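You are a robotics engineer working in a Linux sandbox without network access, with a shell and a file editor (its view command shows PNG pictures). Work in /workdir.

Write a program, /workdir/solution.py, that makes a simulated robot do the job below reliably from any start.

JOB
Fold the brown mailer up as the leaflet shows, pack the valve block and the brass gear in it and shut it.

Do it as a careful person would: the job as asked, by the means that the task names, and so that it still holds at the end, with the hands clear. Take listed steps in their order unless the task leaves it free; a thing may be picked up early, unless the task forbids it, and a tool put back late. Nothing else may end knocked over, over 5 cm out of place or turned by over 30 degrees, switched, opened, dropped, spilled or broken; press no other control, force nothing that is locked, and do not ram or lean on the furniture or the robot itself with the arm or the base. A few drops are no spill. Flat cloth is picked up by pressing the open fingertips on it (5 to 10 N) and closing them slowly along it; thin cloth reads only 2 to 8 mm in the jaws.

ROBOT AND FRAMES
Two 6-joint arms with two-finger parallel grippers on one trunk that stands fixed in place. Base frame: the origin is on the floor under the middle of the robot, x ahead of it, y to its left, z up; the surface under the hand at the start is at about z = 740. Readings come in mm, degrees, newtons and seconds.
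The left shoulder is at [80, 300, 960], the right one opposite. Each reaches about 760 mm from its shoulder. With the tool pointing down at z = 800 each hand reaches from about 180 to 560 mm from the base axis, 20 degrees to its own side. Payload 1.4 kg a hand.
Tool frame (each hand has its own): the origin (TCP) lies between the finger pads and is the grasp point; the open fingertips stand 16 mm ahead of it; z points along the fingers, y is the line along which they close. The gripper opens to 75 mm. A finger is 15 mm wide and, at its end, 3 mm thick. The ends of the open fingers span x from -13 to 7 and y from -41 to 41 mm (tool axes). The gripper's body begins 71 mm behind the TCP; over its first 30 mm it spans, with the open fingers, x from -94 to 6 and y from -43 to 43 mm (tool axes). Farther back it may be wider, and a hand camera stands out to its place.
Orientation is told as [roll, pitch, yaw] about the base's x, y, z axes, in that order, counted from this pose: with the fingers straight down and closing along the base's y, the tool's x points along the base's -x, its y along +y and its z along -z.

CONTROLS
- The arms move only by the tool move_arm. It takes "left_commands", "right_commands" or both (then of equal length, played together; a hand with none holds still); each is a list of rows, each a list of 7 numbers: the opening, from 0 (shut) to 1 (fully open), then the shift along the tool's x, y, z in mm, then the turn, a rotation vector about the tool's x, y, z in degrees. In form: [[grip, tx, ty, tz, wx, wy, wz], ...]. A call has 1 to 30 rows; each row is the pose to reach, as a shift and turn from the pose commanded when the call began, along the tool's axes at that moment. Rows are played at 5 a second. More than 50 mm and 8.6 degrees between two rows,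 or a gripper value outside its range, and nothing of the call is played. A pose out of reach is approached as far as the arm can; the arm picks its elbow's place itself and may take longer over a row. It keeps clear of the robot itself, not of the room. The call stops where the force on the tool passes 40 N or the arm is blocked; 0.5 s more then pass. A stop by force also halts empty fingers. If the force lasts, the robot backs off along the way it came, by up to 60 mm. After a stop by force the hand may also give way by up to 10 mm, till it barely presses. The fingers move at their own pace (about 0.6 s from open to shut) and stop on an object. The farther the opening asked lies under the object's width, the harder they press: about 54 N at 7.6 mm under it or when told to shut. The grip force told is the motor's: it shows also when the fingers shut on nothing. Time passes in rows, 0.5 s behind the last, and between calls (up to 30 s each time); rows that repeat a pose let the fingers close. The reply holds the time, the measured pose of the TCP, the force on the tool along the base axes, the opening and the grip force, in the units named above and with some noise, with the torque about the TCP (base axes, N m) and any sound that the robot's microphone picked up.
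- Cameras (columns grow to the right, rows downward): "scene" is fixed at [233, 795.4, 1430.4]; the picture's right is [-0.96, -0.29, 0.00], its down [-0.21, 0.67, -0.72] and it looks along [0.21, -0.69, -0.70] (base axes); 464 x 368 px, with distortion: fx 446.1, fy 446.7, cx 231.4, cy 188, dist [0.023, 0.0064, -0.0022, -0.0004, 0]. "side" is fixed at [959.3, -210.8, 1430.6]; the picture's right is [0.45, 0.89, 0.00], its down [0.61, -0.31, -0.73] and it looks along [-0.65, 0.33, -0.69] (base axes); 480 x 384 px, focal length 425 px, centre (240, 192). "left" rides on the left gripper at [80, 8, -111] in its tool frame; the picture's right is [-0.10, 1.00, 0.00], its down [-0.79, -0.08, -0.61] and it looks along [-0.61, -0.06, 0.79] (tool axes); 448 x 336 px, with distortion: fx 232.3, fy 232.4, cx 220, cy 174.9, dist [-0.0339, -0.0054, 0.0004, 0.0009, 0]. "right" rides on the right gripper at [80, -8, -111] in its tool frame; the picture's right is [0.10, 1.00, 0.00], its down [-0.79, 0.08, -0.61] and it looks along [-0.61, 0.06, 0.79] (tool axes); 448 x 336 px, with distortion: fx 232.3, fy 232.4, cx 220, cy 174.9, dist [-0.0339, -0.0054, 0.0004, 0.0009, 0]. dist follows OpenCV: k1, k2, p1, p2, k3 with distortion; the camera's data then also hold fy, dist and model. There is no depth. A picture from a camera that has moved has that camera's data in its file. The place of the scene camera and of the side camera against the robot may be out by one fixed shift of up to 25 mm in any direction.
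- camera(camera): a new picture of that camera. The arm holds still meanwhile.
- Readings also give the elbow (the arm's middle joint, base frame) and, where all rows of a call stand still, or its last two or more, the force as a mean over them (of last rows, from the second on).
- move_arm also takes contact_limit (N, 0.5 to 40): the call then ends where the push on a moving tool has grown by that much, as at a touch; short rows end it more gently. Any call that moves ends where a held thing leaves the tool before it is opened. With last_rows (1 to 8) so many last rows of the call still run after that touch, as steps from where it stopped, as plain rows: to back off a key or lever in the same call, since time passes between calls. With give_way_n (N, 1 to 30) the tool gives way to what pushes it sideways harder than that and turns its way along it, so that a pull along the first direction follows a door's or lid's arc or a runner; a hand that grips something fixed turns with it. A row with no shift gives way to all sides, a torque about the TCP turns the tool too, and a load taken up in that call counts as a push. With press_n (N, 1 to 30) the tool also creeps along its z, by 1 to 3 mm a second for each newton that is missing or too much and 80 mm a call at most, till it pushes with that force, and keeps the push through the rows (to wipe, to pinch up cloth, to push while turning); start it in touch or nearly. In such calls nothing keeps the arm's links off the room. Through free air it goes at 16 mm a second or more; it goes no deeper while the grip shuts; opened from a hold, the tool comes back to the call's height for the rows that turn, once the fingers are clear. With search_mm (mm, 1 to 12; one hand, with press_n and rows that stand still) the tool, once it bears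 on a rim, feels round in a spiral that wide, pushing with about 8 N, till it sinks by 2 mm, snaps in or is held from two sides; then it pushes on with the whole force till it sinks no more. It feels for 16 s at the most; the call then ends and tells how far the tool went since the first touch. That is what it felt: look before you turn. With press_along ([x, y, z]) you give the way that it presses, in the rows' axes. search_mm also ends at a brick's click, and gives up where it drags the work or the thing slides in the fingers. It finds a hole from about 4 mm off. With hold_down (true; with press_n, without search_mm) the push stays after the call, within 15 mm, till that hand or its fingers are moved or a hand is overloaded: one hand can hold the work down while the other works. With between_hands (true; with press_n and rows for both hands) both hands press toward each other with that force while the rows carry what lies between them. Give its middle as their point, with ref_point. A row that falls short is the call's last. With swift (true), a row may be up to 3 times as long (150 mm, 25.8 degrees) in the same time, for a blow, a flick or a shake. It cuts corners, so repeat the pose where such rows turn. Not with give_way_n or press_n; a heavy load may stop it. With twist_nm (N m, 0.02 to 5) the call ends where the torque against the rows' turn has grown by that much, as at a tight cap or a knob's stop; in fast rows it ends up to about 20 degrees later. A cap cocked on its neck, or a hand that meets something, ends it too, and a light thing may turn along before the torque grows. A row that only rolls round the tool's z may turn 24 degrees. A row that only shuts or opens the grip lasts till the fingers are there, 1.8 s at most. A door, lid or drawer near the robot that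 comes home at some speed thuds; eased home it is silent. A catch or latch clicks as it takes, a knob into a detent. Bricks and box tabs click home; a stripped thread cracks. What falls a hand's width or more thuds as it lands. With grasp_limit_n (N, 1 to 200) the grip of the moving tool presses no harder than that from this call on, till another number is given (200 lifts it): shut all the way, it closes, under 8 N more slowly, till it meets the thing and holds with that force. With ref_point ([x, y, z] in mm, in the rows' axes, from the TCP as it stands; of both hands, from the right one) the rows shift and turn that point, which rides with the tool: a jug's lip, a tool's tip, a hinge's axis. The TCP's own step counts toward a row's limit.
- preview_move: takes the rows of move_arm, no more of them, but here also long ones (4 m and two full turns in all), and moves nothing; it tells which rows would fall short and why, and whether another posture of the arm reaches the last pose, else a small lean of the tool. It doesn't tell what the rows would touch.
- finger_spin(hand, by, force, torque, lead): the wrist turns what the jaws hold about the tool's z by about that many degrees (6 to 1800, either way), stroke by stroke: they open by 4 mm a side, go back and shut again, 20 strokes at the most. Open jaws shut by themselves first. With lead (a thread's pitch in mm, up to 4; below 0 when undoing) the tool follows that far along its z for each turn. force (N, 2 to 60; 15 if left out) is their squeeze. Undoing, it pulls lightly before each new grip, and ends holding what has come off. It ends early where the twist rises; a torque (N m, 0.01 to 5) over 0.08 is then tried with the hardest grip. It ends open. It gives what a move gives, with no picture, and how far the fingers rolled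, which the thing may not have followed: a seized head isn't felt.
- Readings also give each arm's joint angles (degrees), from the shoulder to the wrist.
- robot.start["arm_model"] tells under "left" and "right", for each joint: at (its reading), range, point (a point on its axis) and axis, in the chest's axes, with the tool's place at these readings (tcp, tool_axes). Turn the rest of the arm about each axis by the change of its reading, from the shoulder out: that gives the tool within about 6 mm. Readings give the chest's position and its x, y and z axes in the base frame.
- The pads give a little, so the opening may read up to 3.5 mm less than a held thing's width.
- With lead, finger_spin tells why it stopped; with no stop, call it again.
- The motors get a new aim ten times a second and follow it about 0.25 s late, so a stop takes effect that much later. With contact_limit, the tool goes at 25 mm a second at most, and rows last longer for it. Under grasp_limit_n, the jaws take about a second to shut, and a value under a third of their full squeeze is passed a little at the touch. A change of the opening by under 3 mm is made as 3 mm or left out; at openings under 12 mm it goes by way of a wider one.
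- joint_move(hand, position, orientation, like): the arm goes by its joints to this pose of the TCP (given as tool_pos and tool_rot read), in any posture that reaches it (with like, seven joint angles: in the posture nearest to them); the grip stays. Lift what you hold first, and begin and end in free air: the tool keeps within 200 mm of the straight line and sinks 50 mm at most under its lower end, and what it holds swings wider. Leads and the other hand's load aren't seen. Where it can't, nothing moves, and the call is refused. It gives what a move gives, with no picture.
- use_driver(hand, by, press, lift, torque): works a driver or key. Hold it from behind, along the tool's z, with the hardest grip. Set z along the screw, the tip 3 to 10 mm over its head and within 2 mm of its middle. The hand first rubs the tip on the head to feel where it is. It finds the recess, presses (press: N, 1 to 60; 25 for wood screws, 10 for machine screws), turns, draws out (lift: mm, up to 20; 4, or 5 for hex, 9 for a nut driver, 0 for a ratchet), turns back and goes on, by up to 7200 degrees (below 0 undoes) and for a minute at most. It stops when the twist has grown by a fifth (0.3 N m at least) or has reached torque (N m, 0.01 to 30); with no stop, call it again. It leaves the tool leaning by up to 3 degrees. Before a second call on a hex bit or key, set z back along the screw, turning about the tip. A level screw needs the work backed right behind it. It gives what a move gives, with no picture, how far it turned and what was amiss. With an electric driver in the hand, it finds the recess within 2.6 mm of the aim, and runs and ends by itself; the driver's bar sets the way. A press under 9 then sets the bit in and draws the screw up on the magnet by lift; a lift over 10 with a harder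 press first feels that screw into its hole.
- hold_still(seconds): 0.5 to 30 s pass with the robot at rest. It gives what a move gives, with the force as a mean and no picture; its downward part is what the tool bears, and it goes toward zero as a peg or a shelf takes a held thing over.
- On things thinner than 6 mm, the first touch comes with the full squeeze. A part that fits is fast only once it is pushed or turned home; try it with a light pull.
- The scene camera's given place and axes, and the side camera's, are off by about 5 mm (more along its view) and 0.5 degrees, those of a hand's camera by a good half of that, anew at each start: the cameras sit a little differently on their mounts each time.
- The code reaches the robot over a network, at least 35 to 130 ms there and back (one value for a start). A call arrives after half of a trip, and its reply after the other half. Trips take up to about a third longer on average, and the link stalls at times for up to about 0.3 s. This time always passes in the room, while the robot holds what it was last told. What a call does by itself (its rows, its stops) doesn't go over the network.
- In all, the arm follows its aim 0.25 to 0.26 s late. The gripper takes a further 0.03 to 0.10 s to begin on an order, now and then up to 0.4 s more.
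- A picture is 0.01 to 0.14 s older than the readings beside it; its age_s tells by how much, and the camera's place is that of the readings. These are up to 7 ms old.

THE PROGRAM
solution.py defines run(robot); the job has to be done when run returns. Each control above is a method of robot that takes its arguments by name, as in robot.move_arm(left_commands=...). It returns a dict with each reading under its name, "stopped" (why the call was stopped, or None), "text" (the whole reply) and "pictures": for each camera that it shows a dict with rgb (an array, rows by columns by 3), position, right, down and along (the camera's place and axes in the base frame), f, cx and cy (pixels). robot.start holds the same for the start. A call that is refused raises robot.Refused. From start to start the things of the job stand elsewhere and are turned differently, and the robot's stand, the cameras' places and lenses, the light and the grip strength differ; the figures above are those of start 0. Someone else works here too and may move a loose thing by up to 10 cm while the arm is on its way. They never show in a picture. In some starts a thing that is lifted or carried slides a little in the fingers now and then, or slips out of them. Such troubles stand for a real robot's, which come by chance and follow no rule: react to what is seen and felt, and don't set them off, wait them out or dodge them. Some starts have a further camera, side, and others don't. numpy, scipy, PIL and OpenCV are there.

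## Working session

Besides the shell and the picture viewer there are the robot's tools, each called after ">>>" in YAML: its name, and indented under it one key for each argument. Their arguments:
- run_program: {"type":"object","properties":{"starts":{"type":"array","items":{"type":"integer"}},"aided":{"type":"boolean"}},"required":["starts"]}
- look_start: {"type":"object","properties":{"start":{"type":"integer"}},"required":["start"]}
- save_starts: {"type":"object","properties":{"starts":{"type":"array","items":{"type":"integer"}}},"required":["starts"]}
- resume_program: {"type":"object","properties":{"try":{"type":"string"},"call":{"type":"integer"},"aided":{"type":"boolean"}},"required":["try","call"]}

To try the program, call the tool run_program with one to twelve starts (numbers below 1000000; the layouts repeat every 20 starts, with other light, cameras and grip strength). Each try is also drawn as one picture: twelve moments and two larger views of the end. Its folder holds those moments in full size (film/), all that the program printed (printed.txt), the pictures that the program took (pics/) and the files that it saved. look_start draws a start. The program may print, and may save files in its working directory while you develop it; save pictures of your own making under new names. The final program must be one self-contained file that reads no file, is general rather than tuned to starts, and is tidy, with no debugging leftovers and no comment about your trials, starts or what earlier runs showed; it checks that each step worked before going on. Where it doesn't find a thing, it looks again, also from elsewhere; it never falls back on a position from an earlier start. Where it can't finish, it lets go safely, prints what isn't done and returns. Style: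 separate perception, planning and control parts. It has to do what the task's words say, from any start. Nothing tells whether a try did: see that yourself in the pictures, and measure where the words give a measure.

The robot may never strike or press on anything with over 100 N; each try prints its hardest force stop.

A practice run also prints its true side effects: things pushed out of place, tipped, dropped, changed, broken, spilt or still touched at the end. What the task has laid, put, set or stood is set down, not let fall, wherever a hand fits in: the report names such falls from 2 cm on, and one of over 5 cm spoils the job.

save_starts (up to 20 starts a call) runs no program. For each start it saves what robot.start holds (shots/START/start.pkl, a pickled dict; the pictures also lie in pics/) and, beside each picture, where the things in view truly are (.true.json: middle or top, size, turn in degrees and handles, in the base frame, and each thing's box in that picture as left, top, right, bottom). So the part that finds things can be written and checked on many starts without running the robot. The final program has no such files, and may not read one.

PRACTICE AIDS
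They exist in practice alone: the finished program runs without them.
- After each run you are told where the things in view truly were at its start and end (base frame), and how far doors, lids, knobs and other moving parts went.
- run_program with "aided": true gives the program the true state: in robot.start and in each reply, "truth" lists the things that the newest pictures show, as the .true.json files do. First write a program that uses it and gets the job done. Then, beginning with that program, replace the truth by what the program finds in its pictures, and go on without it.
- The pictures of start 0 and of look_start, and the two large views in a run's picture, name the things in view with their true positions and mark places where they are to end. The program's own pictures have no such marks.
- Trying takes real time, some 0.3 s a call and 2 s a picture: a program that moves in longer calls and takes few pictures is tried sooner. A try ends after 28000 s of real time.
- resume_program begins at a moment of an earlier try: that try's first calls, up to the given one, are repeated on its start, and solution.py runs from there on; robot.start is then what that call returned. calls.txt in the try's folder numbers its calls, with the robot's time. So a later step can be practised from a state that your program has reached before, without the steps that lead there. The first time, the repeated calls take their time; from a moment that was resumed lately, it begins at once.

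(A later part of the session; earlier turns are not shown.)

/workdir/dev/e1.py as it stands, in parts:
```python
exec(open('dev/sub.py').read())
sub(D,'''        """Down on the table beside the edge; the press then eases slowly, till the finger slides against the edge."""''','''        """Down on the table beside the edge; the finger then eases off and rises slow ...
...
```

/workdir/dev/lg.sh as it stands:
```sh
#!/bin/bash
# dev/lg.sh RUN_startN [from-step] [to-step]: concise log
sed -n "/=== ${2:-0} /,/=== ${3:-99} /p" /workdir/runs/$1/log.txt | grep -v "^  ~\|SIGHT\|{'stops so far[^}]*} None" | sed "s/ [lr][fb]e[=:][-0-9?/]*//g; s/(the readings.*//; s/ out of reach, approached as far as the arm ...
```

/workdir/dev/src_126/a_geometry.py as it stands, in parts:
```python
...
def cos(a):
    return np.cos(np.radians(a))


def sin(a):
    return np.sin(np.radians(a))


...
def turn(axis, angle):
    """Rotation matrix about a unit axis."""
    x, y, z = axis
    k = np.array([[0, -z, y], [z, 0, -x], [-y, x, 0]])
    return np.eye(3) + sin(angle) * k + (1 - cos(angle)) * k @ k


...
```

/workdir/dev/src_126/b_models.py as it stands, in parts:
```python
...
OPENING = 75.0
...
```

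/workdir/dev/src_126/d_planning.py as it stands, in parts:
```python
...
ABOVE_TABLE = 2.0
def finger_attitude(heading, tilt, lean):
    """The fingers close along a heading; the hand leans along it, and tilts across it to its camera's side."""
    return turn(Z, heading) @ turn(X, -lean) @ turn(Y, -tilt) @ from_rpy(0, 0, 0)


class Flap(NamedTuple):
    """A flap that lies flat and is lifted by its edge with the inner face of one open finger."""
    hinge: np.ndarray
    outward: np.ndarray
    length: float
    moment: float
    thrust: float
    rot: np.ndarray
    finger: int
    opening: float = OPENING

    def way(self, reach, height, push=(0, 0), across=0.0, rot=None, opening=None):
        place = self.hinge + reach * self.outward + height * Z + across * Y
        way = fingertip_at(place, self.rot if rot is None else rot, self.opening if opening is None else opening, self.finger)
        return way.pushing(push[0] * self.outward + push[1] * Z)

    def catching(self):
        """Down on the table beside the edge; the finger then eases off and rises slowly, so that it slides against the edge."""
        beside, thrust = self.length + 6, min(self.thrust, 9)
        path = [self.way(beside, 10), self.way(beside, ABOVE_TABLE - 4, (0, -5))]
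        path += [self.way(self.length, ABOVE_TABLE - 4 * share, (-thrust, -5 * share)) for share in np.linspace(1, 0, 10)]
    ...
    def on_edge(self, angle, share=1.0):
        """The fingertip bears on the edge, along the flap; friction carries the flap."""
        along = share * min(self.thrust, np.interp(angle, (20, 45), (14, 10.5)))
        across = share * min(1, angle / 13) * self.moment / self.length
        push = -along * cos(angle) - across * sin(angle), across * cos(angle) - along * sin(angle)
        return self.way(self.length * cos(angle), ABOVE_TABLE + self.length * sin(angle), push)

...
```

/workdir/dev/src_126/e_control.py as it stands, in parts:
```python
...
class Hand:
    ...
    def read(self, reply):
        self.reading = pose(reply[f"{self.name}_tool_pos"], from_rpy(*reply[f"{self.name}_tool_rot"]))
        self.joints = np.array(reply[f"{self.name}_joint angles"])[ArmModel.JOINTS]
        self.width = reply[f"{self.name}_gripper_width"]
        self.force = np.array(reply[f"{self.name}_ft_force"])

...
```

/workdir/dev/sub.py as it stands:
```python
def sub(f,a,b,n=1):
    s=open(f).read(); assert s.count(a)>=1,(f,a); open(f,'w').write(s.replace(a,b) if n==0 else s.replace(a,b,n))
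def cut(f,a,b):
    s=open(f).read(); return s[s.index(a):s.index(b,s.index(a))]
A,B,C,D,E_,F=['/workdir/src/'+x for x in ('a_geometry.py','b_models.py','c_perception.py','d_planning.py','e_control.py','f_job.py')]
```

```bash
cd /workdir && sed -n 1,330p src/e_control.py
```

```text
# ======================================================================
# Control
# ======================================================================

BRISK = dict(step=35, spin=6.5)


class Trouble(Exception):
    """A step did not go as planned."""


class Slip(Trouble):
    """The fingers lost touch with what was between them."""


def row_named(text, last):
    """The row of a call that a reply's text speaks of."""
    row = re.search(r"rows? (\d+)", text)
    return min(int(row[1]), last) if row else last


class Hand:
    """One arm: what it last read and what it was last told."""

    def __init__(self, name, start):
        self.name = name
        self.model = ArmModel(start["arm_model"][name], np.array(start["chest position"]))
        self.calibration, self.card_colour = Calibration(self.model), np.zeros(2)
        self.read(start)
        self.halt(min(self.width, OPENING))

    def read(self, reply):
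        self.reading = pose(reply[f"{self.name}_tool_pos"], from_rpy(*reply[f"{self.name}_tool_rot"]))
        self.joints = np.array(reply[f"{self.name}_joint angles"])[ArmModel.JOINTS]
        self.width = reply[f"{self.name}_gripper_width"]
        self.force = np.array(reply[f"{self.name}_ft_force"])

    @property
    def pose(self):
        """Where the tool truly is."""
        return self.calibration.correction(self.joints) @ self.reading

    @property
    def lag(self):
        """From where the pushing point of the tool is to where it should be."""
        return apply(self.aim.pose, self.aim.point) - apply(self.pose, self.aim.point)

    def halt(self, opening):
        """The command now stands where the tool is."""
        self.command, self.aim, self.adrift = self.reading, Way(self.pose, opening), False
        self.aimed_joints, self.heading = self.joints + self.calibration.offsets(self.joints), np.zeros(6)

    def command_for(self, way):
        """The pose to command next: it makes up for calibration, friction and the force wanted, as far as a row can."""
        goal = inverse(self.calibration.base) @ way.pose
        joints = self.model.solve(goal, self.aimed_joints)[0]
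        self.heading = np.clip(self.heading + (joints - self.aimed_joints) / 0.4, -1, 1)
        lead = (self.model.FRICTION * self.heading - self.calibration.offsets(joints)
                + self.model.deflection(joints, apply(goal, way.point), way.force))
        self.aim, self.aimed_joints = way, joints
        wanted = self.model.chain(joints + lead)[0] @ inverse(self.model.chain(joints)[0]) @ goal
        change = motion_vector(inverse(self.command) @ wanted)
        return between(self.command, wanted, 1 / max(1, np.linalg.norm(change[:3]) / 49, np.linalg.norm(change[3:]) / 8.3))


class Body:
    """Moves the hands through true poses and takes pictures."""

    def __init__(self, robot):
        self.robot = robot
        self.hands = {name: Hand(name, robot.start) for name in HANDS}
        self.clicked, self.table = False, None

    def __getitem__(self, name):
        return self.hands[name]

    def _take_in(self, reply):
        for hand in self.hands.values():
            hand.read(reply)
        self.clicked |= "click" in str(reply.get("heard"))

    def _rows(self, paths, step, spin):
        """Paths of equal length, cut in step into way points of one row each."""
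        rows = [{name: self[name].aim for name in paths}]
        for ways in zip(*paths.values()):
            last, count = rows[-1], 1
            for name, way in zip(paths, ways):
                change = motion_vector(inverse(last[name].pose) @ way.pose)
                count = max(count, np.linalg.norm(change[:3]) / step, np.linalg.norm(change[3:]) / spin,
                            np.linalg.norm(way.force - last[name].force) / 4)
            count = int(np.ceil(count))
            rows += [{name: last[name].toward(way, k / count) for name, way in zip(paths, ways)}
                     for k in range(1, count + 1)]
        return rows[1:]

    def _play(self, rows, **options):
        """One call of the robot."""
        commands = {name: [self[name].command] for name in rows[0]}
        for name, told in commands.items():
            hand, options[f"{name}_commands"] = self[name], []
            for row in rows:
                hand.command = hand.command_for(row[name])
                told.append(hand.command)
                grip = float(np.clip(row[name].opening / OPENING, 0, 1))
                options[f"{name}_commands"].append([grip] + motion_vector(inverse(told[0]) @ hand.command).tolist())
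        try:
            reply = self.robot.move_arm(**options)
        except self.robot.Refused as refusal:
            self._ended_at(commands, 0)
            raise Trouble(f"a move was refused ({refusal})") from None
        self._take_in(reply)
        if reply["stopped"]:
            for name in commands:
                self[name].halt(self[name].aim.opening)
                self[name].adrift = True
            raise (Slip if "left the tool" in reply["stopped"] else Trouble)(reply["stopped"])
        for key, text in reply.items():
            if "out of reach" in key:
                self._ended_at(commands, row_named(text, len(rows)))
                raise Trouble(f"{key}: {text}")

    def _ended_at(self, commands, row):
        """The robot keeps the command of that row, or one near it."""
        for name, told in commands.items():
            self[name].halt(self[name].aim.opening)
            self[name].command, self[name].adrift = told[row], row > 0

    def anchor(self, name):
        """In free air: makes the robot's command the one that is reckoned with here."""
        hand = self[name]
        try:
            self._take_in(self.robot.joint_move(hand=name, position=hand.command[:3, 3].tolist(),
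                                                orientation=to_rpy(hand.command[:3, :3]).tolist()))
        except self.robot.Refused:
            hand.command = hand.command @ inverse(hand.aim.pose) @ hand.pose
        hand.adrift = False

    def follow(self, paths, step=10.0, spin=5.0, carrying=False, **options):
        """Plays a path for each hand named; step and spin limit the mm and degrees of a row."""
        rows = self._rows(paths, step, spin)
        for name in paths:
            if max(intrusion(row[name], self.table) for row in rows) > max(intrusion(self[name].aim, self.table), 0) + 1:
                raise Trouble("there is no room for the hand")
        while rows:
            played = 30
            try:
                self._play(rows[:played], **options)
            except Slip as slip:
                if carrying:
                    raise
                played = row_named(str(slip), min(len(rows), played) - 1)
                rows[played:] = self._rows({name: [row[name] for row in rows[played:]] for name in paths}, step, spin)
            rows = rows[played:]

    def move(self, name, *path, **options):
        self.follow({name: path}, **options)

    def look(self, name):
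        """A picture from one hand's camera."""
        own = self[name]
        view = View(self.robot.camera(camera=name)["pictures"][name], name, own.joints, own.card_colour)
        view.pose = own.calibration.camera(view.joints, view.reported)
        for hand in self.hands.values():
            parts = [apply(hand.pose, part) for part in hand_parts(hand.width)]
            view.hide(parts[:-1] if hand is own else parts + hand.model.links(hand.joints), 6)
        return view


class Worker:
    """The motions of the job. They are planned in the frame of self.mailer, which is what was last seen."""

    def __init__(self, body):
        self.body, self.mailer = body, None
        self.holds = {}  # hand -> (what it holds by, the way point that it keeps)

    # ---- moving and holding

    @property
    def idle(self):
        return [hand for hand in HANDS if hand not in self.holds]

    def move(self, hand, *path, **options):
        """Plays a path planned in the mailer's frame; a hand that holds the mailer pushes against it."""
        paths = {hand: placed(hand, self.mailer.frame, path)}
        if OTHER[hand] in self.holds:
            hold = self.holds[OTHER[hand]][1]
            pushes = [way.force * (1, 1, 0) for way in paths[hand]]
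            paths[OTHER[hand]] = [hold.pushing(hold.force - min(0.85 * np.linalg.norm(push), 8) * unit(push)) for push in pushes]
        self.body.follow(paths, **options)

    def travel(self, hand, *path):
        self.move(hand, *path, **BRISK)

    def here(self, hand):
        """The way point that a hand aims at, in the mailer's frame."""
        return unplaced(hand, self.mailer.frame, self.body[hand].aim).pushing((0, 0, 0))

    def post(self, hands, *ways):
        self.body.follow({hand: placed(hand, STATION, ways) for hand in hands}, **BRISK)

    def rest(self, *hands):
        away = [hand for hand in hands if not np.allclose(self.body[hand].aim.pose, placed(hand, STATION, [REST])[0].pose)]
        if away:
            self.post(away, REST)
        for hand in hands:
            if self.body[hand].adrift:
                self.body.anchor(hand)

    def keep(self, hand, by):
        self.holds[hand] = by, self.body[hand].aim

    def holding(self, hand, by):
        return hand in self.holds and self.holds[hand][0] is by

    def hold(self, hand, hold):
        """One hand presses on the card; the other is left free, at rest."""
        if not self.holding(hand, hold):
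            self.free_hands()
            self.travel(hand, hold.entry, withdrawn(hold.way, 90), withdrawn(hold.way, 12))
            self.move(hand, hold.way, hold.way.pushing(-hold.force * Z))
            self.keep(hand, hold)

    def let_go(self, hand):
        by, way = self.holds.pop(hand)[0], self.here(hand)
        if isinstance(by, Hold):
            self.move(hand, way, way.shifted(8 * Z))
            self.travel(hand, withdrawn(way.shifted(8 * Z), 90))
        else:
            self.move(hand, way, way, *[way._replace(opening=36)] * 3)
            self.travel(hand, self.here(hand).shifted((-10, 0, 35)), self.here(hand).shifted((-30, 0, 80)))

    def free_hands(self):
        for hand in list(self.holds):
            self.let_go(hand)
        self.rest(*HANDS)

    def insist(self, hand, way):
        """Pushes harder for as long as the fingers stay short of a way point."""
        for gain in (1.4, 1.8, 2.3):
            if self.body[hand].lag @ unit(self.body[hand].aim.force) > 1:
                self.move(hand, *[way.pushing(gain * way.force)] * 2)

    def edge_away(self, hand, *shifts):
        """Makes the first of these shifts that the arm can make."""
        for shift in shifts:
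            try:
                return self.body.move(hand, *[self.body[hand].aim.shifted(shift)] * 2, step=20)
            except Trouble:
                continue

    def back_off(self):
        """After a trouble: both hands stop pushing, then each opens, draws back along its fingers and rises."""
        with suppress(Trouble):
            self.body.follow({hand: slack([self.body[hand].aim] * 3) for hand in HANDS})
        for hand in sorted(HANDS, key=lambda name: name in self.holds):
            self.holds.pop(hand, None)
            arm, aside = self.body[hand], SIDE[hand] * Y
            if arm.pose[2, 3] < TABLE + 195 or abs(arm.pose[1, 3]) < 150:
                arm.aim = Way(arm.aim.pose, min(max(arm.width + 12, 30), OPENING) if arm.width > 1.5 else 0.0)
                back = 10 * Z - 70 * arm.pose[:3, 2]
                self.edge_away(hand, 0 * Z)
                self.edge_away(hand, back, back * (0, 1, 1), 20 * X + 50 * aside + 50 * Z, 50 * aside)
                rise = max(TABLE + 150 - arm.pose[2, 3], 0) * Z
                self.edge_away(hand, rise, rise + 60 * aside)
            self.rest(hand)

    # ---- sliding the mailer

    def slide_blank(self, goal):
        """The tabs give the better purchase, but may lie near the items. The notches rise with the back wall."""
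        purchases = [BETWEEN_TABS] + ([NOTCH] if self.mailer.angles["back"] < 5 else [])
        for purchase in purchases[::1 if abs(self.mailer.frame[1, 3]) < 80 else -1]:
            paths = {hand: sliding(hand, self.body[hand].model, self.body.table, purchase, self.mailer.frame, goal) for hand in HANDS}
            if None not in paths.values():
                break
        else:
            raise Trouble("the hands can't reach the mailer")
        for part, pace in ((slice(2), BRISK), (slice(2, -1), dict(step=7)), (slice(-1, None), BRISK)):
            self.body.follow({hand: path[part] for hand, path in paths.items()}, **pace)

    def slide_box(self, hand, goal):
        """One hand takes the front wall and slides the box to a frame."""
        self.hold_front_wall(hand, 0)
        self.body.move(hand, *[placed(hand, between(self.mailer.frame, goal, share), [on_front_wall(0)])[0] for share in (0.5, 1, 1)])
        self.mailer = Mailer(goal, self.mailer.angles)
        self.let_go(hand)

    # ---- front and back walls, ears

    def lift_edge(self, hand, flap, angle):
        """Catches the edge of a flap that lies flat, and lifts it till it stays raised."""
        self.travel(hand, flap.way(flap.length + 6, 55, across=15), flap.way(flap.length + 6, 20))
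        self.move(hand, *flap.catching(), step=4)
        self.move(hand, *lift_path(flap, angle), step=7)
        self.move(hand, *release_path(flap, angle))
        self.travel(hand, self.here(hand).shifted(8 * flap.outward + (0, 20, 40)))

    def lift_by_ear(self, hand):
        path = ear_lift_path(hand, self.body[hand].model, self.body.table, self.mailer.frame)
        if path is None:
            raise Trouble("the hand can't reach the back wall's ear")
        self.travel(hand, *path[:2])
        self.move(hand, path[2], *[path[3]] * 5, grasp_limit_n=200)
        self.move(hand, *path[4:], path[-1], *slack(path[:6:-1]))
        self.move(hand, *[self.here(hand)._replace(opening=62)] * 3)
        self.travel(hand, withdrawn(self.here(hand), 70))

    def push_lid(self, hand, to):
        path = sweep(at_back_wall, max(self.mailer.angles["back"] - 12, 9), to)
        entry = slack(path)[0]
        self.travel(hand, entry.shifted((-30, 130, 40)), entry.shifted((-6, 100, 0)))
        self.move(hand, entry, *path[1:], path[-1])
        self.move(hand, *slack(sweep(at_back_wall, to, sprung_back(to) - 8)))
        self.travel(hand, self.here(hand).shifted((0, 100, 0)), self.here(hand).shifted((-30, 130, 20)))

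    def push_front_wall(self, hand):
        """Folds the front wall nearly onto the floor, so that it springs back to upright."""
        start = self.mailer.angles["front"]
        entry = slack([at_front_wall(start)])[0]
        self.travel(hand, entry.shifted((-10, 0, 90)), entry.shifted((-10, 0, 15)))
        self.move(hand, entry.shifted(-10 * X), entry, *sweep(at_front_wall, start, 132))
        for angle in range(137, 162, 4):
            self.move(hand, at_front_wall(angle - 2), at_front_wall(angle))
            if np.linalg.norm(self.body[hand].force) > (22 if angle > 155 else 30):
                break
        self.move(hand, *slack(sweep(at_front_wall, angle, 80)))
        self.travel(hand, self.here(hand).shifted((0, 10, 70)))

    def nudge_front_wall(self, hand):
        path = sweep(nudging_front_wall, min(self.mailer.angles["front"] - 15, 55), 96)
```

```bash
cd /workdir && grep -h "meet the other arm" runs/1[0-2][0-9]_*/log.txt runs/113_*/printed.txt 2>/dev/null | cut -c1-130 | awk '{print $3}' | sort | uniq -c | sort -rn | head; grep -c "meet the other arm" runs/126_*/log.txt; grep -h "PRINT" runs/126_*/log.txt | cut -c1-160
```

```text
      7 the
      4 back_off:1526>edge_away:1511
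      4 act:2076>lift_edge:1558
      2 front
      2 back_off:1467>edge_away:1452
      2 act:1965>lift_edge:1496
      1 act:1968>lift_edge:1499
runs/126_start80/log.txt:8
runs/126_start82/log.txt:0
runs/126_start83/log.txt:0
runs/126_start84/log.txt:0
runs/126_start85/log.txt:0
runs/126_start88/log.txt:4
runs/126_start89/log.txt:0
runs/126_start90/log.txt:0
runs/126_start92/log.txt:0
runs/126_start95/log.txt:0
runs/126_start97/log.txt:0
runs/126_start98/log.txt:0
PRINT raising the front wall: left hand out of reach, approached as far as the arm can: row 9 (row 9: the arm would meet the other arm; short by 7.0 mm and 1.0 
PRINT raising the front wall: left hand out of reach, approached as far as the arm can: row 9 (row 9: the arm would meet the other arm; short by 5.0 mm and 1.0 
PRINT 369.0 -0.8 y3.5 t0 L=91? T=88?
PRINT 368.2 -4.0 y1.1 t0 L=91 T=88?
PRINT 359.0 -4.0 y3.4 t0 L=91 T=88
PRINT setting the brass gear aside: stopped in row 13 (right hand): the held thing left the tool; the commanded pose is now the measured one
PRINT 383.8 -4.4 y1.3 t0 L=91? T=88?
PRINT 368.8 -1.0 y4.1 t0 L=91 T=88
PRINT raising the front wall: left hand out of reach, approached as far as the arm can: row 8 (row 8: the arm would meet the other arm; short by 4.0 mm and 0.0 
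PRINT raising the front wall: left hand out of reach, approached as far as the arm can: row 8 (row 8: the arm would meet the other arm; short by 3.0 mm and 0.0 
PRINT 364.4 6.2 y2.0 t0 L=91? T=88?
PRINT 378.2 4.4 y0.6 t0 L=91 T=88?
PRINT packing the brass gear: stopped in row 1 (right hand): the held thing left the tool; the commanded pose is now the measured one
PRINT packing the valve block: stopped in row 7 (left hand): the held thing left the tool; the commanded pose is now the measured one
PRINT 352.4 -7.2 y0.2 t0 L=91 T=88?
PRINT 375.4 2.8 y2.0 t0 L=91? T=88?
PRINT 371.4 0.0 y0.9 t0 L=91? T=88?
PRINT 372.8 1.0 y2.3 t0 L=91 T=88?
PRINT 361.0 0.0 y1.8 t0 L=91 T=88?
```

```bash
cd /workdir && sed -n 1552,1562p solution.py; grep -n "def lift_path" -A22 src/d_planning.py; sed -n '/^#13[6-9]\|^#14[0-5]/p' runs/126_start80/trace.txt | cut -c1-260; head -c 600 runs/126_start80/trace.txt
```

```text
    # ---- front and back walls, ears

    def lift_edge(self, hand, flap, angle):
        """Catches the edge of a flap that lies flat, and lifts it till it stays raised."""
        self.travel(hand, flap.way(flap.length + 6, 55, across=15), flap.way(flap.length + 6, 20))
        self.move(hand, *flap.catching(), step=4)
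        self.move(hand, *lift_path(flap, angle), step=7)
        self.move(hand, *release_path(flap, angle))
        self.travel(hand, self.here(hand).shifted(8 * flap.outward + (0, 20, 40)))

    def lift_by_ear(self, hand):
285:def lift_path(flap, angle):
286-    """From the caught edge up to an angle."""
287-    return [flap.on_edge(a) for a in np.linspace(0, angle, int(angle // 6) + 1)[1:]]
288-
289-
290-def sprung_back(angle):
291-    """Where a crease comes to rest after it was folded to an angle."""
292-    return 0.57 * (angle - 12)
293-
294-
295-def release_path(flap, angle):
296-    """Back down to where the flap rests, and off its edge."""
297-    rest = sprung_back(angle)
298-    back = [flap.on_edge(a, share) for a, share in zip(np.linspace(angle, rest, 4), (0.7, 0.5, 0.3, 0))]
299-    return back + [back[-1].shifted(10 * flap.outward + 3 * Z)]
300-
301-
302-def wall_moment(angle):
303-    """What it takes to hold a wall at an angle; near the floor its ears press on the side walls."""
304-    return np.interp(angle, (0, 13, 133, 146), (0, 1, 1, 2.5)) * WALL_MOMENT
305-
306-
307-def sweep(way_at, start, end, step=8):
1 rest:1468 l at=312,298,924 err=-1.5,-0.9,0.3 ff=0,0,0 P=-2,1,-1 F=3 w=0 | r at=312,-298,924 err=-1.6,-0.2,-0.0 ff=0,0,0 P=-2,-0,-2 F=4 w=0
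2 look_from:1809 l at=386,219,939 err=-0.5,0.9,-1.4 ff=0,0,0 P=2,-1,0 F=3 w=0 | r at=386,-219,939 err=0.8,0.5,-1.2 ff=0,0,0 P=4,1,2 F=5 w=0
5 look_from:1809 l at=327,260,929 err=-1.4,1.6,0.8 ff=0,0,0 P=-3,0,-1 F=3 w=0 | r at=327,-260,929 err=-0.6,-0.1,0.4 ff=0,0,0 P=-3,-1,-1 F=3 w=0
8 look_from:1809 l at=402,370,939 err=0.4,1.0,-0.3 ff=0,0,0 P=3,-0,1 F=3 w=0 | r at=402,-370,939 err=1.6,-1.0,0.9 ff=0,0,0 P=2,-1,1 F=2 w=0
11 rest:1468 l at=312,298,924 err=1
```

```bash
cd /workdir && dev/lg.sh 126_start88 3 4 | cut -c1-220; for s in 82 83 84 85 89 90 92 95 97 98; do dev/lg.sh 126_start$s 3 4 | grep SEE | head -2 | cut -c1-100 | sed "s/^/$s /"; done
```

```text
=== 3 front wall call 167 t=290
#181 t=316 SEE6 361.0 0.3 y0.0 t0 B=40? | err [-0.9  0.5  0.2] B:33/40 0.50 1s 
  #187 EXTRA act:2076>lift_edge:1558 {'left hand': 'row 8 (row 8: the arm would meet the other arm; short by 4.0 mm and 0.0 degrees)'} None
PRINT raising the front wall: left hand: row 8 (row 8: the arm would meet the other arm; short by 4.0 mm and 0.0 degrees)
  #192 EXTRA back_off:1529>rest:1468 {'the left forearm leant on something, up to 4 N': ''} None
#207 t=365 SEE7 357.2 1.0 y0.0 t0 F=4? B=34? | err [-1.5  0.1 -0.2]  0.55 6s 
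  #213 EXTRA act:2076>lift_edge:1558 {'left hand': 'row 8 (row 8: the arm would meet the other arm; short by 3.0 mm and 0.0 degrees)'} None
PRINT raising the front wall: left hand: row 8 (row 8: the arm would meet the other arm; short by 3.0 mm and 0.0 degrees)
#233 t=413 SEE8 356.2 1.6 y-0.6 t0 F=32? B=35? | err [-1.2  0.7  0.1] F:37/32 0.48 6s 
#254 t=453 SEE9 356.2 2.2 y-0.6 t0 F=88 B=35 | err [-1.4  1.1 -0.1]  0.55 4s 
=== 4 back wall upright call 257 t=458
82 #134 t=242 SEE4 363.0 0.3 y-0.6 t0 B=40? | err [-0.5 -0.2  0.1]  0.65 1s 
82 #149 t=276 SEE5 361.6 1.2 y-0.3 t0 F=2 B=38 | err [ 0.1  0.8 -0. ]  0.67 1s 
83 #168 t=302 SEE5 362.7 -1.0 y0.3 t0 B=40? | err [-1.1  0.4  0.1] B:35/40 0.53 1s 
83 #183 t=336 SEE6 359.6 1.0 y0.2 t0 F=2 B=35 | err [-0.8  2.4 -0.1] L:-5/-0 0.60 1s 
84 #190 t=325 SEE5 362.3 0.3 y0.3 t0 B=40? | err [-0.5 -0.7  0. ]  0.58 1s 
84 #205 t=359 SEE6 361.6 2.0 y-0.2 t0 B=38 | err [-0.4  0.7  0.2] L:-4/0 0.61 1s 
85 #135 t=251 SEE4 367.0 -1.0 y0.0 t0 B=40? | err [-1.3 -0.8  0.3]  0.56 1s 
85 #151 t=286 SEE5 366.2 0.0 y0.0 t0 F=3 B=38 | err [-1.1  0.6  0.4]  0.62 1s 
89 #156 t=272 SEE4 341.7 -6.0 y-2.0 t0 B=40? | err [-0.3 -0.6 -0. ] B:34/40 0.61 1s 
89 #169 t=295 SEE5 361.0 1.7 y0.0 t0 B=40? | err [-0.5 -1.3 -0.1] B:35/40 0.58 1s 
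90 #154 t=277 SEE4 366.7 0.7 y0.3 t0 B=40? | err [-0.9  0.6 -0.4]  0.62 1s 
90 #170 t=312 SEE5 366.4 1.0 y0.2 t0 F=26 B=38 | err [-1.7  2.2 -0.5] F:30/26 0.57 1s 
92 #181 t=324 SEE6 362.0 0.0 y0.0 t0 B=40? | err [-1.3 -0.9 -0.2]  0.51 1s 
92 #197 t=359 SEE7 361.6 0.6 y-0.3 t0 F=37 B=39 | err [-0.8  1.3  0.2] F:42/37 0.53 1s 
95 #181 t=322 SEE5 367.7 -0.3 y0.3 t0 B=40? | err [-0.6  0.8 -0.2]  0.63 1s 
95 #197 t=358 SEE6 366.8 0.2 y0.0 t0 F=3 B=38 | err [-0.3  1.9  0.1] L:-4/0 0.64 1s 
97 #154 t=273 SEE4 367.7 -0.7 y-0.3 t0 B=40? | err [-0.8  0.8 -0. ]  0.60 1s 
97 #170 t=308 SEE5 367.4 -0.2 y-0.3 t0 F=24 B=38 | err [-1.   1.9 -0.2] F:29/24 0.54 1s 
98 #135 t=246 SEE4 361.0 -1.3 y0.6 t0 B=40? | err [-1.2 -0.5 -0.1]  0.53 1s 
98 #151 t=280 SEE5 361.2 -0.8 y0.6 t0 F=36 B=39 | err [-2.4  1.1 -0.6] F:41/36 L:-6/1 0.48 1s 
```

```bash
cd /workdir && for s in 80 82 83 84 85 88 89 90 92 95 97 98; do echo -n "$s: "; dev/lg.sh 126_start$s 3 4 | grep SEE | sed 's/|.*//' | awk '{f="F=0"; for(i=1;i<=NF;i++) if($i ~ /^F=/) f=$i; printf "%s(%s) ", f, $4}'; echo; done; cat dev/t6.py; cat dev/se.sh
```

```text
80: F=0(366.3) F=2?(364.2) F=33?(362.6) F=89(362.4) 
82: F=0(363.0) F=2(361.6) F=37(360.8) F=89(360.8) 
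83: F=0(362.7) F=2(359.6) F=36(359.6) F=89(359.4) 
84: F=0(362.3) F=0(361.6) F=27(362.2) F=91(362.2) 
85: F=0(367.0) F=3(366.2) F=37(365.8) F=88(365.8) 
88: F=0(361.0) F=4?(357.2) F=32?(356.2) F=88(356.2) 
89: F=0(341.7) F=0(361.0) F=0(360.2) F=27(360.4) F=90(360.2) 
90: F=0(366.7) F=26(366.4) F=89(366.2) 
92: F=0(362.0) F=37(361.6) F=89(361.4) 
95: F=0(367.7) F=3(366.8) F=39(366.8) F=89(366.2) 
97: F=0(367.7) F=24(367.4) F=89(367.2) 
98: F=0(361.0) F=36(361.2) F=88(360.8) 
import glob,re,sys
for f in sorted(sum((glob.glob(f'runs/{r}_*/trace.txt') for r in sys.argv[1:]),[])):
    L=open(f).read().split('\n')
    for i,l in enumerate(L):
        m=re.search(r'lift_edge:\d+ ([lr]) at=(-?\d+),(-?\d+),([2-7]) err=(\S+) ff=\S+ P=(\S+)',l)
        if m and i+2<len(L):
            kind='F' if int(m[2])<-100 else 'E' if int(m[2])>50 else 'S'+m[1]
            n=re.search(r'err=(\S+)',L[i+1])[1]
            res=' '.join(re.findall(r'(?:F|lbe|lo|ro)=\d+',' '.join(x.split('>>')[-1] for x in L[i+1:i+3] if '>>' in x)))
            if kind=='F' or not res: print(f.split('/')[1][:3],f.split('/')[1][9:],kind,m[5],'P',m[6],'->',n,res)
#!/bin/bash
# dev/se.sh RUN from to: true states at each look
for d in /workdir/runs/$1_start*; do echo -n "${d##*start}: "; sed -n "/=== $2 /,/=== $3 /p" $d/log.txt | grep SEE | sed 's/|.*//; s/.* t[0-9]* / /; s/ [lr]fe=[-0-9?]*//g; s/?//g' | tr '\n' ';'; echo; done
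```

```bash
cd /workdir && awk '$1>=136 && $1<=146' runs/126_start80/trace.txt | cut -c1-230; echo; awk '$1>=135 && $1<=145' runs/126_start82/trace.txt | cut -c1-230;  echo; awk '$1>=150 && $1<=158' runs/126_start82/trace.txt | cut -c1-230
```

```text
136 hold:1483 r at=39,-7,14 err=-0.4,-0.7,-0.8 ff=0,0,0 P=-1,-1,0 F=2 w=0 >> B=38
137 hold:1484 r at=36,0,5 err=-2.5,-4.2,-4.2 ff=0,0,-16 P=-2,5,-25 F=25 w=0 >> 
138 lift_edge:1556 l at=-125,28,20 err=0.2,2.2,-0.5 ff=0,0,0 P=1,-3,-1 F=3 w=52 | r at=36,0,5 err=-2.3,-3.9,-4.0 ff=0,0,-16 P=-1,5,-25 F=25 w=0 >> 
139 lift_edge:1557 l at=-119,28,6 err=7.5,1.3,2.5 ff=14,-0,1 P=13,-0,5 F=13 w=53 | r at=36,0,5 err=-8.9,-4.1,-6.8 ff=-8,0,-16 P=-9,5,-27 F=28 w=0 >> F=8
140 lift_edge:1557 l at=-119,28,7 err=7.4,1.4,2.7 ff=14,0,1 P=14,0,3 F=14 w=53 | r at=36,0,5 err=-8.9,-4.1,-6.8 ff=-8,-0,-16 P=-10,5,-27 F=29 w=0 >> 
141 lift_edge:1558 l at=-92,28,53 err=38.0,-8.6,-2.7 ff=11,0,-5 P=1,-1,2 F=2 w=52 | r at=36,0,5 err=-9.2,-3.8,-6.2 ff=-8,-0,-16 P=-9,4,-27 F=29 w=0 >> F=2
142 back_off:1518 l at=-30,18,58 err=-6.7,2.3,-5.6 ff=0,0,0 P=-2,3,2 F=4 w=52 | r at=27,-4,-1 err=5.6,2.4,6.1 ff=0,0,0 P=1,3,-7 F=8 w=0 >> x=365
143 edge_away:1511 l at=-30,18,58 err=-6.3,2.5,-6.0 ff=0,0,0 P=-1,0,1 F=1 w=64
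144 edge_away:1511 l at=-50,17,135 err=-2.0,0.0,-22.0 ff=0,0,0 P=-2,-0,2 F=3 w=64
145 edge_away:1511 l at=-52,16,190 err=-3.0,0.9,-75.9 ff=0,0,0 P=-2,2,2 F=3 w=64
146 edge_away:1511 l at=-35,67,164 err=-2.5,2.4,-36.3 ff=0,0,0 P=-2,3,1 F=4 w=64

135 hold:1483 r at=39,-7,14 err=-3.3,-2.8,1.1 ff=0,0,0 P=1,0,-1 F=2 w=0 >> B=38
136 hold:1484 r at=36,0,5 err=-3.4,-3.7,-5.4 ff=0,0,-16 P=-3,5,-24 F=26 w=0 >> 
137 lift_edge:1556 l at=-125,28,20 err=-0.4,1.7,1.3 ff=0,0,0 P=1,-3,-1 F=3 w=52 | r at=36,0,5 err=-3.4,-3.6,-5.4 ff=0,0,-16 P=-3,4,-24 F=26 w=0 >> 
138 lift_edge:1557 l at=-119,28,7 err=8.3,2.0,3.0 ff=14,-0,1 P=13,1,5 F=13 w=54 | r at=36,0,5 err=-9.4,-4.8,-9.0 ff=-8,0,-16 P=-9,4,-23 F=27 w=0 >> F=8
139 lift_edge:1558 l at=-92,28,53 err=43.3,-10.4,3.2 ff=11,-0,-5 P=1,-0,1 F=2 w=52 | r at=36,0,5 err=-10.2,-4.3,-8.5 ff=-8,0,-16 P=-9,5,-23 F=27 w=0 >> F=2
140 lift_edge:1559 l at=-124,28,31 err=4.4,0.4,-0.7 ff=0,0,0 P=-2,2,2 F=4 w=52 | r at=36,0,5 err=-4.9,-3.0,-5.9 ff=0,0,-16 P=-3,4,-26 F=27 w=0 >> 
141 lift_edge:1560 l at=-132,48,71 err=3.0,0.3,0.3 ff=0,0,0 P=-3,3,-0 F=4 w=52 | r at=36,0,5 err=-4.9,-3.0,-5.9 ff=0,0,-16 P=-2,5,-24 F=26 w=0 >> 
142 rest:1468 l at=-53,298,184 err=0.4,-0.5,-0.7 ff=0,0,0 P=3,0,1 F=3 w=0 >> 
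143 look_from:1809 l at=22,219,199 err=-0.5,-1.0,0.5 ff=0,0,0 P=-1,-1,-1 F=2 w=0 >> 
145 look_from:1809 l at=-38,260,189 err=-1.8,1.7,0.3 ff=0,0,0 P=-3,0,-2 F=4 w=0 >> 

150 lift_edge:1556 l at=-125,28,20 err=-0.9,1.6,1.3 ff=0,0,0 P=1,-2,-1 F=3 w=52 | r at=37,-2,5 err=-4.8,-2.7,-5.7 ff=0,0,-16 P=-2,4,-23 F=24 w=0 >> 
151 lift_edge:1557 l at=-119,28,7 err=7.8,1.6,3.6 ff=14,-0,1 P=14,-0,2 F=14 w=54 | r at=37,-2,5 err=-11.0,-3.8,-9.0 ff=-8,0,-16 P=-10,5,-24 F=28 w=0 >> x=361 F=11
152 lift_edge:1558 l at=-92,28,53 err=25.3,-1.5,0.3 ff=11,-0,-5 P=5,-3,4 F=7 w=53 | r at=37,-2,5 err=-11.1,-3.8,-8.9 ff=-8,0,-16 P=-10,5,-24 F=28 w=0 >> F=77
153 lift_edge:1559 l at=-124,28,31 err=3.3,2.4,-0.1 ff=0,0,0 P=-2,2,2 F=4 w=52 | r at=37,-2,5 err=-5.3,-2.4,-5.6 ff=0,0,-16 P=-4,4,-25 F=26 w=0 >> F=37
154 lift_edge:1560 l at=-132,48,71 err=1.7,0.5,0.5 ff=0,0,0 P=-1,3,-0 F=3 w=52 | r at=37,-2,5 err=-5.3,-2.3,-5.6 ff=0,0,-16 P=-3,5,-24 F=25 w=0 >> 
155 rest:1468 l at=-52,296,184 err=2.7,1.1,0.3 ff=0,0,0 P=2,0,1 F=2 w=0 >> 
156 look_from:1809 l at=23,218,199 err=0.4,-0.0,-0.7 ff=0,0,0 P=4,-1,1 F=4 w=0 >> 
158 look_from:1809 l at=-37,258,189 err=-0.8,0.9,0.2 ff=0,0,0 P=-3,1,0 F=4 w=0 >> 
```

```bash
cd /workdir; cat dev/build.sh; cat dev/xU.py | head -60; for s in 80 82 83 84 85 88 89 95; do grep "=== 3 " runs/126_start$s/log.txt; done
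```

```text
#!/bin/bash
# dev/build.sh [experiment file] [state pickle]: builds solution.py
cd /workdir
cat src/[a-z]_*.py > solution.py
if [ -n "$1" ]; then
  cat dev/dbg.py >> solution.py
  if [ -n "$2" ]; then echo "STATE='$(base64 -w0 $2)'" >> solution.py; fi
  cat $1 >> solution.py
fi
python3 -c "import solution"
TRUTH = False
=== 3 front wall call 122 t=227
=== 3 front wall call 121 t=219
=== 3 front wall call 155 t=277
=== 3 front wall call 177 t=302
=== 3 front wall call 122 t=228
=== 3 front wall call 167 t=290
=== 3 front wall call 142 t=247
=== 3 front wall call 168 t=298
```

```bash
cd /workdir; grep -h "^FRONT = " dev/src_*/d_planning.py dev/solution_*.py | sort | uniq -c; ls dev | tr '\n' ' '
```

```text
102: see() widely (relocated + all bent loose), recovering() ctx manager; test resumed OK
103: PLAIN build (dev/solution_103.py), unaided 40..51
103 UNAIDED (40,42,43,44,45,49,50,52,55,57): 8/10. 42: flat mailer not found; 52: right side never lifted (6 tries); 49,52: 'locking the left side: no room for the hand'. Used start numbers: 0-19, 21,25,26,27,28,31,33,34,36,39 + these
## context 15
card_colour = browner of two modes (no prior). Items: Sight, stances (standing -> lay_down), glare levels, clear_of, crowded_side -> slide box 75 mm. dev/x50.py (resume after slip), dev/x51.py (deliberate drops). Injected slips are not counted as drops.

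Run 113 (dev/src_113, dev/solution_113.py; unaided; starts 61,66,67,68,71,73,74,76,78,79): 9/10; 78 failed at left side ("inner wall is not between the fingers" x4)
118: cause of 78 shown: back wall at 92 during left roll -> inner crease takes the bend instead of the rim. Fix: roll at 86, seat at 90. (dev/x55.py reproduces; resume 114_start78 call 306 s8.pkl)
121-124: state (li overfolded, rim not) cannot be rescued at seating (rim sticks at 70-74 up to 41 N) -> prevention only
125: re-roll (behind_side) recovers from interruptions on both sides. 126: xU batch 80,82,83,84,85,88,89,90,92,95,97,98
      1 FRONT = Flap(np.array([-HALF_DEPTH, 24, 0]), -X, WALL, WALL_MOMENT, 10, finger_attitude(-90, 15, -5), -1)
      2 FRONT = Flap(np.array([-HALF_DEPTH, 24, 0]), -X, WALL, WALL_MOMENT, 15, finger_attitude(-90, 15, -8), -1, 52)
      7 FRONT = Flap(np.array([-HALF_DEPTH, 28, 0]), -X, WALL, WALL_MOMENT, 14, finger_attitude(-90, -2, -7), -1, 52)
an1.py an2.py an3.py an4.py base.py blank.png build.sh c1.py c2.py c3.py c4.py c5.py c6.py calib.pkl cast.py chk.py d1.py d2.py d20.py d21.py d22.py d23.py d24.py d25.py d26.py dbg.py dbg_old.py design.py design2.py design3.py dry.py e1.py e2.py e3.py e4.py e5.py e6.py e7.py fit0.py fm.py geo.py lay.py lg.sh load.py m_scene0.png m_scene1.png m_side.png m_side0.png m_side1.png mont.py old_job.py p1.py p10.py p11.py p12.py p13.py p14.py p15.py p16.py p17.py p18.py p19.py p2.py p3.py p4.py p5.py p6.py p7.py p8.py p9.py pp.py probe.py q1.py q2.py q3.py s0_left.png s0_right.png s0_scene.png s0_side.png se.sh seq.py sl.py solution_103.py solution_113.py src_091 src_094 src_101 src_103 src_105 src_113 src_126 src_c10 st.py states.py sub.py sum.py t.png t1.py t2.py t3.py t30.py t31.py t4.py t5.py t6.py t7.py t8.py unused.py v1.py v2.py v2d.py v3.py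 x1.py x10.py x11.py x12.py x13.py x14.py x15.py x16.py x17.py x18.py x2.py x3.py x4.py x40.py x41.py x42.py x43.py x44.py x45.py x46.py x5.py x50.py x51.py x52.py x53.py x54.py x55.py x56.py x57.py x58.py x6.py x7.py x8.py x9.py xP.py xT.py xU.py 
```

```bash
cd /workdir && python3 - <<'EOF'
exec(open('dev/sub.py').read())
sub(D,'''    opening: float = OPENING

    def way(self, reach''','''    opening: float = OPENING
    dodge: float = 0.0  # how far the hand leans away from the other one as the flap rises

    def way(self, reach''')
sub(D,'''np.interp(angle, (20, 45), (14, 10.5)))''','''np.interp(angle, (16, 28, 45), (17, 13, 10.5)))''')
sub(D,'''        return self.way(self.length * cos(angle), ABOVE_TABLE + self.length * sin(angle), push)''','''        rot = turn(X, -np.interp(angle, (20, 55), (0, self.dodge))) @ self.rot
        return self.way(self.length * cos(angle), ABOVE_TABLE + self.length * sin(angle), push, rot=rot)''')
sub(D,'''WALL_MOMENT, 14, finger_attitude(-90, -2, -7), -1, 52)''','''WALL_MOMENT, 17, finger_attitude(-90, -2, -7), -1, 52, 6)''')
EOF
cat dev/x58.py | head -20; grep -n "FIRST\|LAST" dev/dbg.py | head; printf 'TRUTH = False\nFIRST, LAST = 3, 3\n' > dev/x60.py
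```

```text
FIRST, LAST = 8, 9
_sweep, _seat, COUNT = sweep, Worker.seat_side, {}
def sweep(way_at, start, end, step=8):
    if way_at is at_side and start == 180: raise Trouble('injected at 180')
    return _sweep(way_at, start, end, step)
def seat_side(self, hand):
    COUNT[hand] = COUNT.get(hand, 0) + 1
    if COUNT[hand] == 1: raise Trouble('injected before seat')
    _seat(self, hand)
Worker.seat_side = seat_side
28:TRUTH, FIRST, LAST, STATES = False, 0, 99, {}
153:    job = restore(robot) if FIRST else Job(Body(Spy(robot)))
155:        if FIRST: job.step = FIRST; job.views = job.look_from([h for h in HANDS if h not in job.holds], LOOKOUTS) if FIRST in (1, 10, 11) else []
156:        go(job, FIRST, LAST); job.free_hands()
```

```bash
cd /workdir && dev/build.sh dev/x60.py runs/126_start88/s3.pkl
```

```text
(no output)
```

>>> resume_program:
  try: "126_start88"
  call: 167
  aided: true

```text
start 88: the program ran to its end; ended at 418 s after 68 calls; force stops 0; side effects: none; picture: runs/127_start88/film.png
truly, at the start (base frame, mm): brown mailer middle [285.0, 58.0, 741.0], turned -87.0 degrees; valve block middle [407.0, 328.0, 748.0], turned -51.0 degrees; brown mailer inside top [289.0, 58.0, 743.0], turned -87.0 degrees; brass gear middle [493.0, -237.0, 748.0], turned -172.0 degrees; brown mailer left back ear middle [365.0, 183.0, 741.0], turned to 0.0 degrees (shut 90.0, open 0.0); brown mailer left wall top middle [276.0, 222.0, 741.0], turned to 0.0 degrees (shut 90.0, open 0.0); brown mailer left outer wall middle [278.0, 188.0, 741.0], turned to -0.0 degrees (shut 90.0, open 0.0); brown mailer left inner wall middle [274.0, 257.0, 741.0], turned to 0.0 degrees (shut 90.0, open 0.0); brown mailer left lid wing middle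 [453.0, 178.0, 741.0], turned to 0.0 degrees (shut 90.0, open 0.0); brown mailer left front ear middle [192.0, 173.0, 741.0], turned to -0.0 degrees (shut 90.0, open 0.0); brown mailer back wall middle [373.0, 63.0, 741.0], turned to -0.0 degrees (shut 90.0, open 0.0); brown mailer lid middle [459.0, 68.0, 741.0], turned to -0.0 degrees (shut 90.0, open 0.0); brown mailer front wall middle [198.0, 53.0, 741.0], turned to 0.0 degrees (shut 90.0, open 0.0); brown mailer tuck flap middle [542.0, 73.0, 741.0], turned to -0.0 degrees (shut 90.0, open 0.0); brown mailer right back ear middle [379.0, -57.0, 741.0], turned to 0.0 degrees (shut 90.0, open 0.0); brown mailer right lid wing middle [466.0, -42.0, 741.0], turned to 0.0 degrees (shut 90.0, open 0.0)
truly, at the end (base frame, mm): brown mailer middle [361.0, 2.0, 742.0], turned -91.0 degrees; valve block middle [431.0, 395.0, 748.0], turned 0.0 degrees; brown mailer inside top [365.0, 2.0, 743.0], turned -91.0 degrees; brass gear middle [426.0, -394.0, 748.0], turned 174.0 degrees; brown mailer right inner wall middle [357.0, -197.0, 742.0], turned to 0.6 degrees (shut 90.0, open 0.0); brown mailer left inner wall middle [365.0, 201.0, 742.0], turned to 0.6 degrees (shut 90.0, open 0.0); brown mailer right wall top middle [358.0, -163.0, 742.0], turned to 0.7 degrees (shut 90.0, open 0.0); brown mailer left wall top middle [364.0, 166.0, 742.0], turned to 0.7 degrees (shut 90.0, open 0.0); brown mailer left front ear middle [292.0, 119.0, 771.0], turned to -32.9 degrees (shut 90.0, open 0.0); brown mailer right front ear middle [288.0, -113.0, 771.0], turned to -32.9 degrees (shut 90.0, open 0.0); brown mailer left outer wall middle [363.0, 132.0, 742.0], turned to 0.0 degrees (shut 90.0, open 0.0); brown mailer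 right outer wall middle [358.0, -128.0, 742.0], turned to 0.0 degrees (shut 90.0, open 0.0); brown mailer left back ear middle [438.0, 117.0, 768.0], turned to 28.1 degrees (shut 90.0, open 0.0); brown mailer right back ear middle [440.0, -120.0, 759.0], turned to 0.0 degrees (shut 90.0, open 0.0); brown mailer right lid wing middle [513.0, -112.0, 808.0], turned to 0.0 degrees (shut 90.0, open 0.0); brown mailer left lid wing middle [517.0, 109.0, 808.0], turned to 0.0 degrees (shut 90.0, open 0.0)
truly, parts that move: brown mailer left back ear turns from 90 (shut) to 0 (open) degrees: 0 at the start, 0 to 61.4 on the way, 28.1 at the end; brown mailer left wall top turns from 90 (shut) to 0 (open) degrees: 0 at the start, 0 to 0.7 on the way, 0.7 at the end; brown mailer left outer wall turns from 90 (shut) to 0 (open) degrees: -0 at the start, -0 to 0.5 on the way, 0 at the end; brown mailer left inner wall turns from 90 (shut) to 0 (open) degrees: 0 at the start, 0 to 0.6 on the way, 0.6 at the end; brown mailer left lid wing turns from 90 (shut) to 0 (open) degrees: 0 at the start, 0 to 0 on the way, 0 at the end; brown mailer left front ear turns from 90 (shut) to 0 (open) degrees: -0 at the start, -68.6 to -0 on the way, -32.9 at the end; brown mailer back wall turns from 90 (shut) to 0 (open) degrees: -0 at the start, -0 to 91.5 on the way, 34.5 at the end; brown mailer lid turns from 90 (shut) to 0 (open) degrees: -0 at the start, -0.4 to 8.2 on the way, -0.4 at the end
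360.8 1.8 y-1.1 t0 F=89? B=34? lfe=-33 lbe=28 rfe=-33
```

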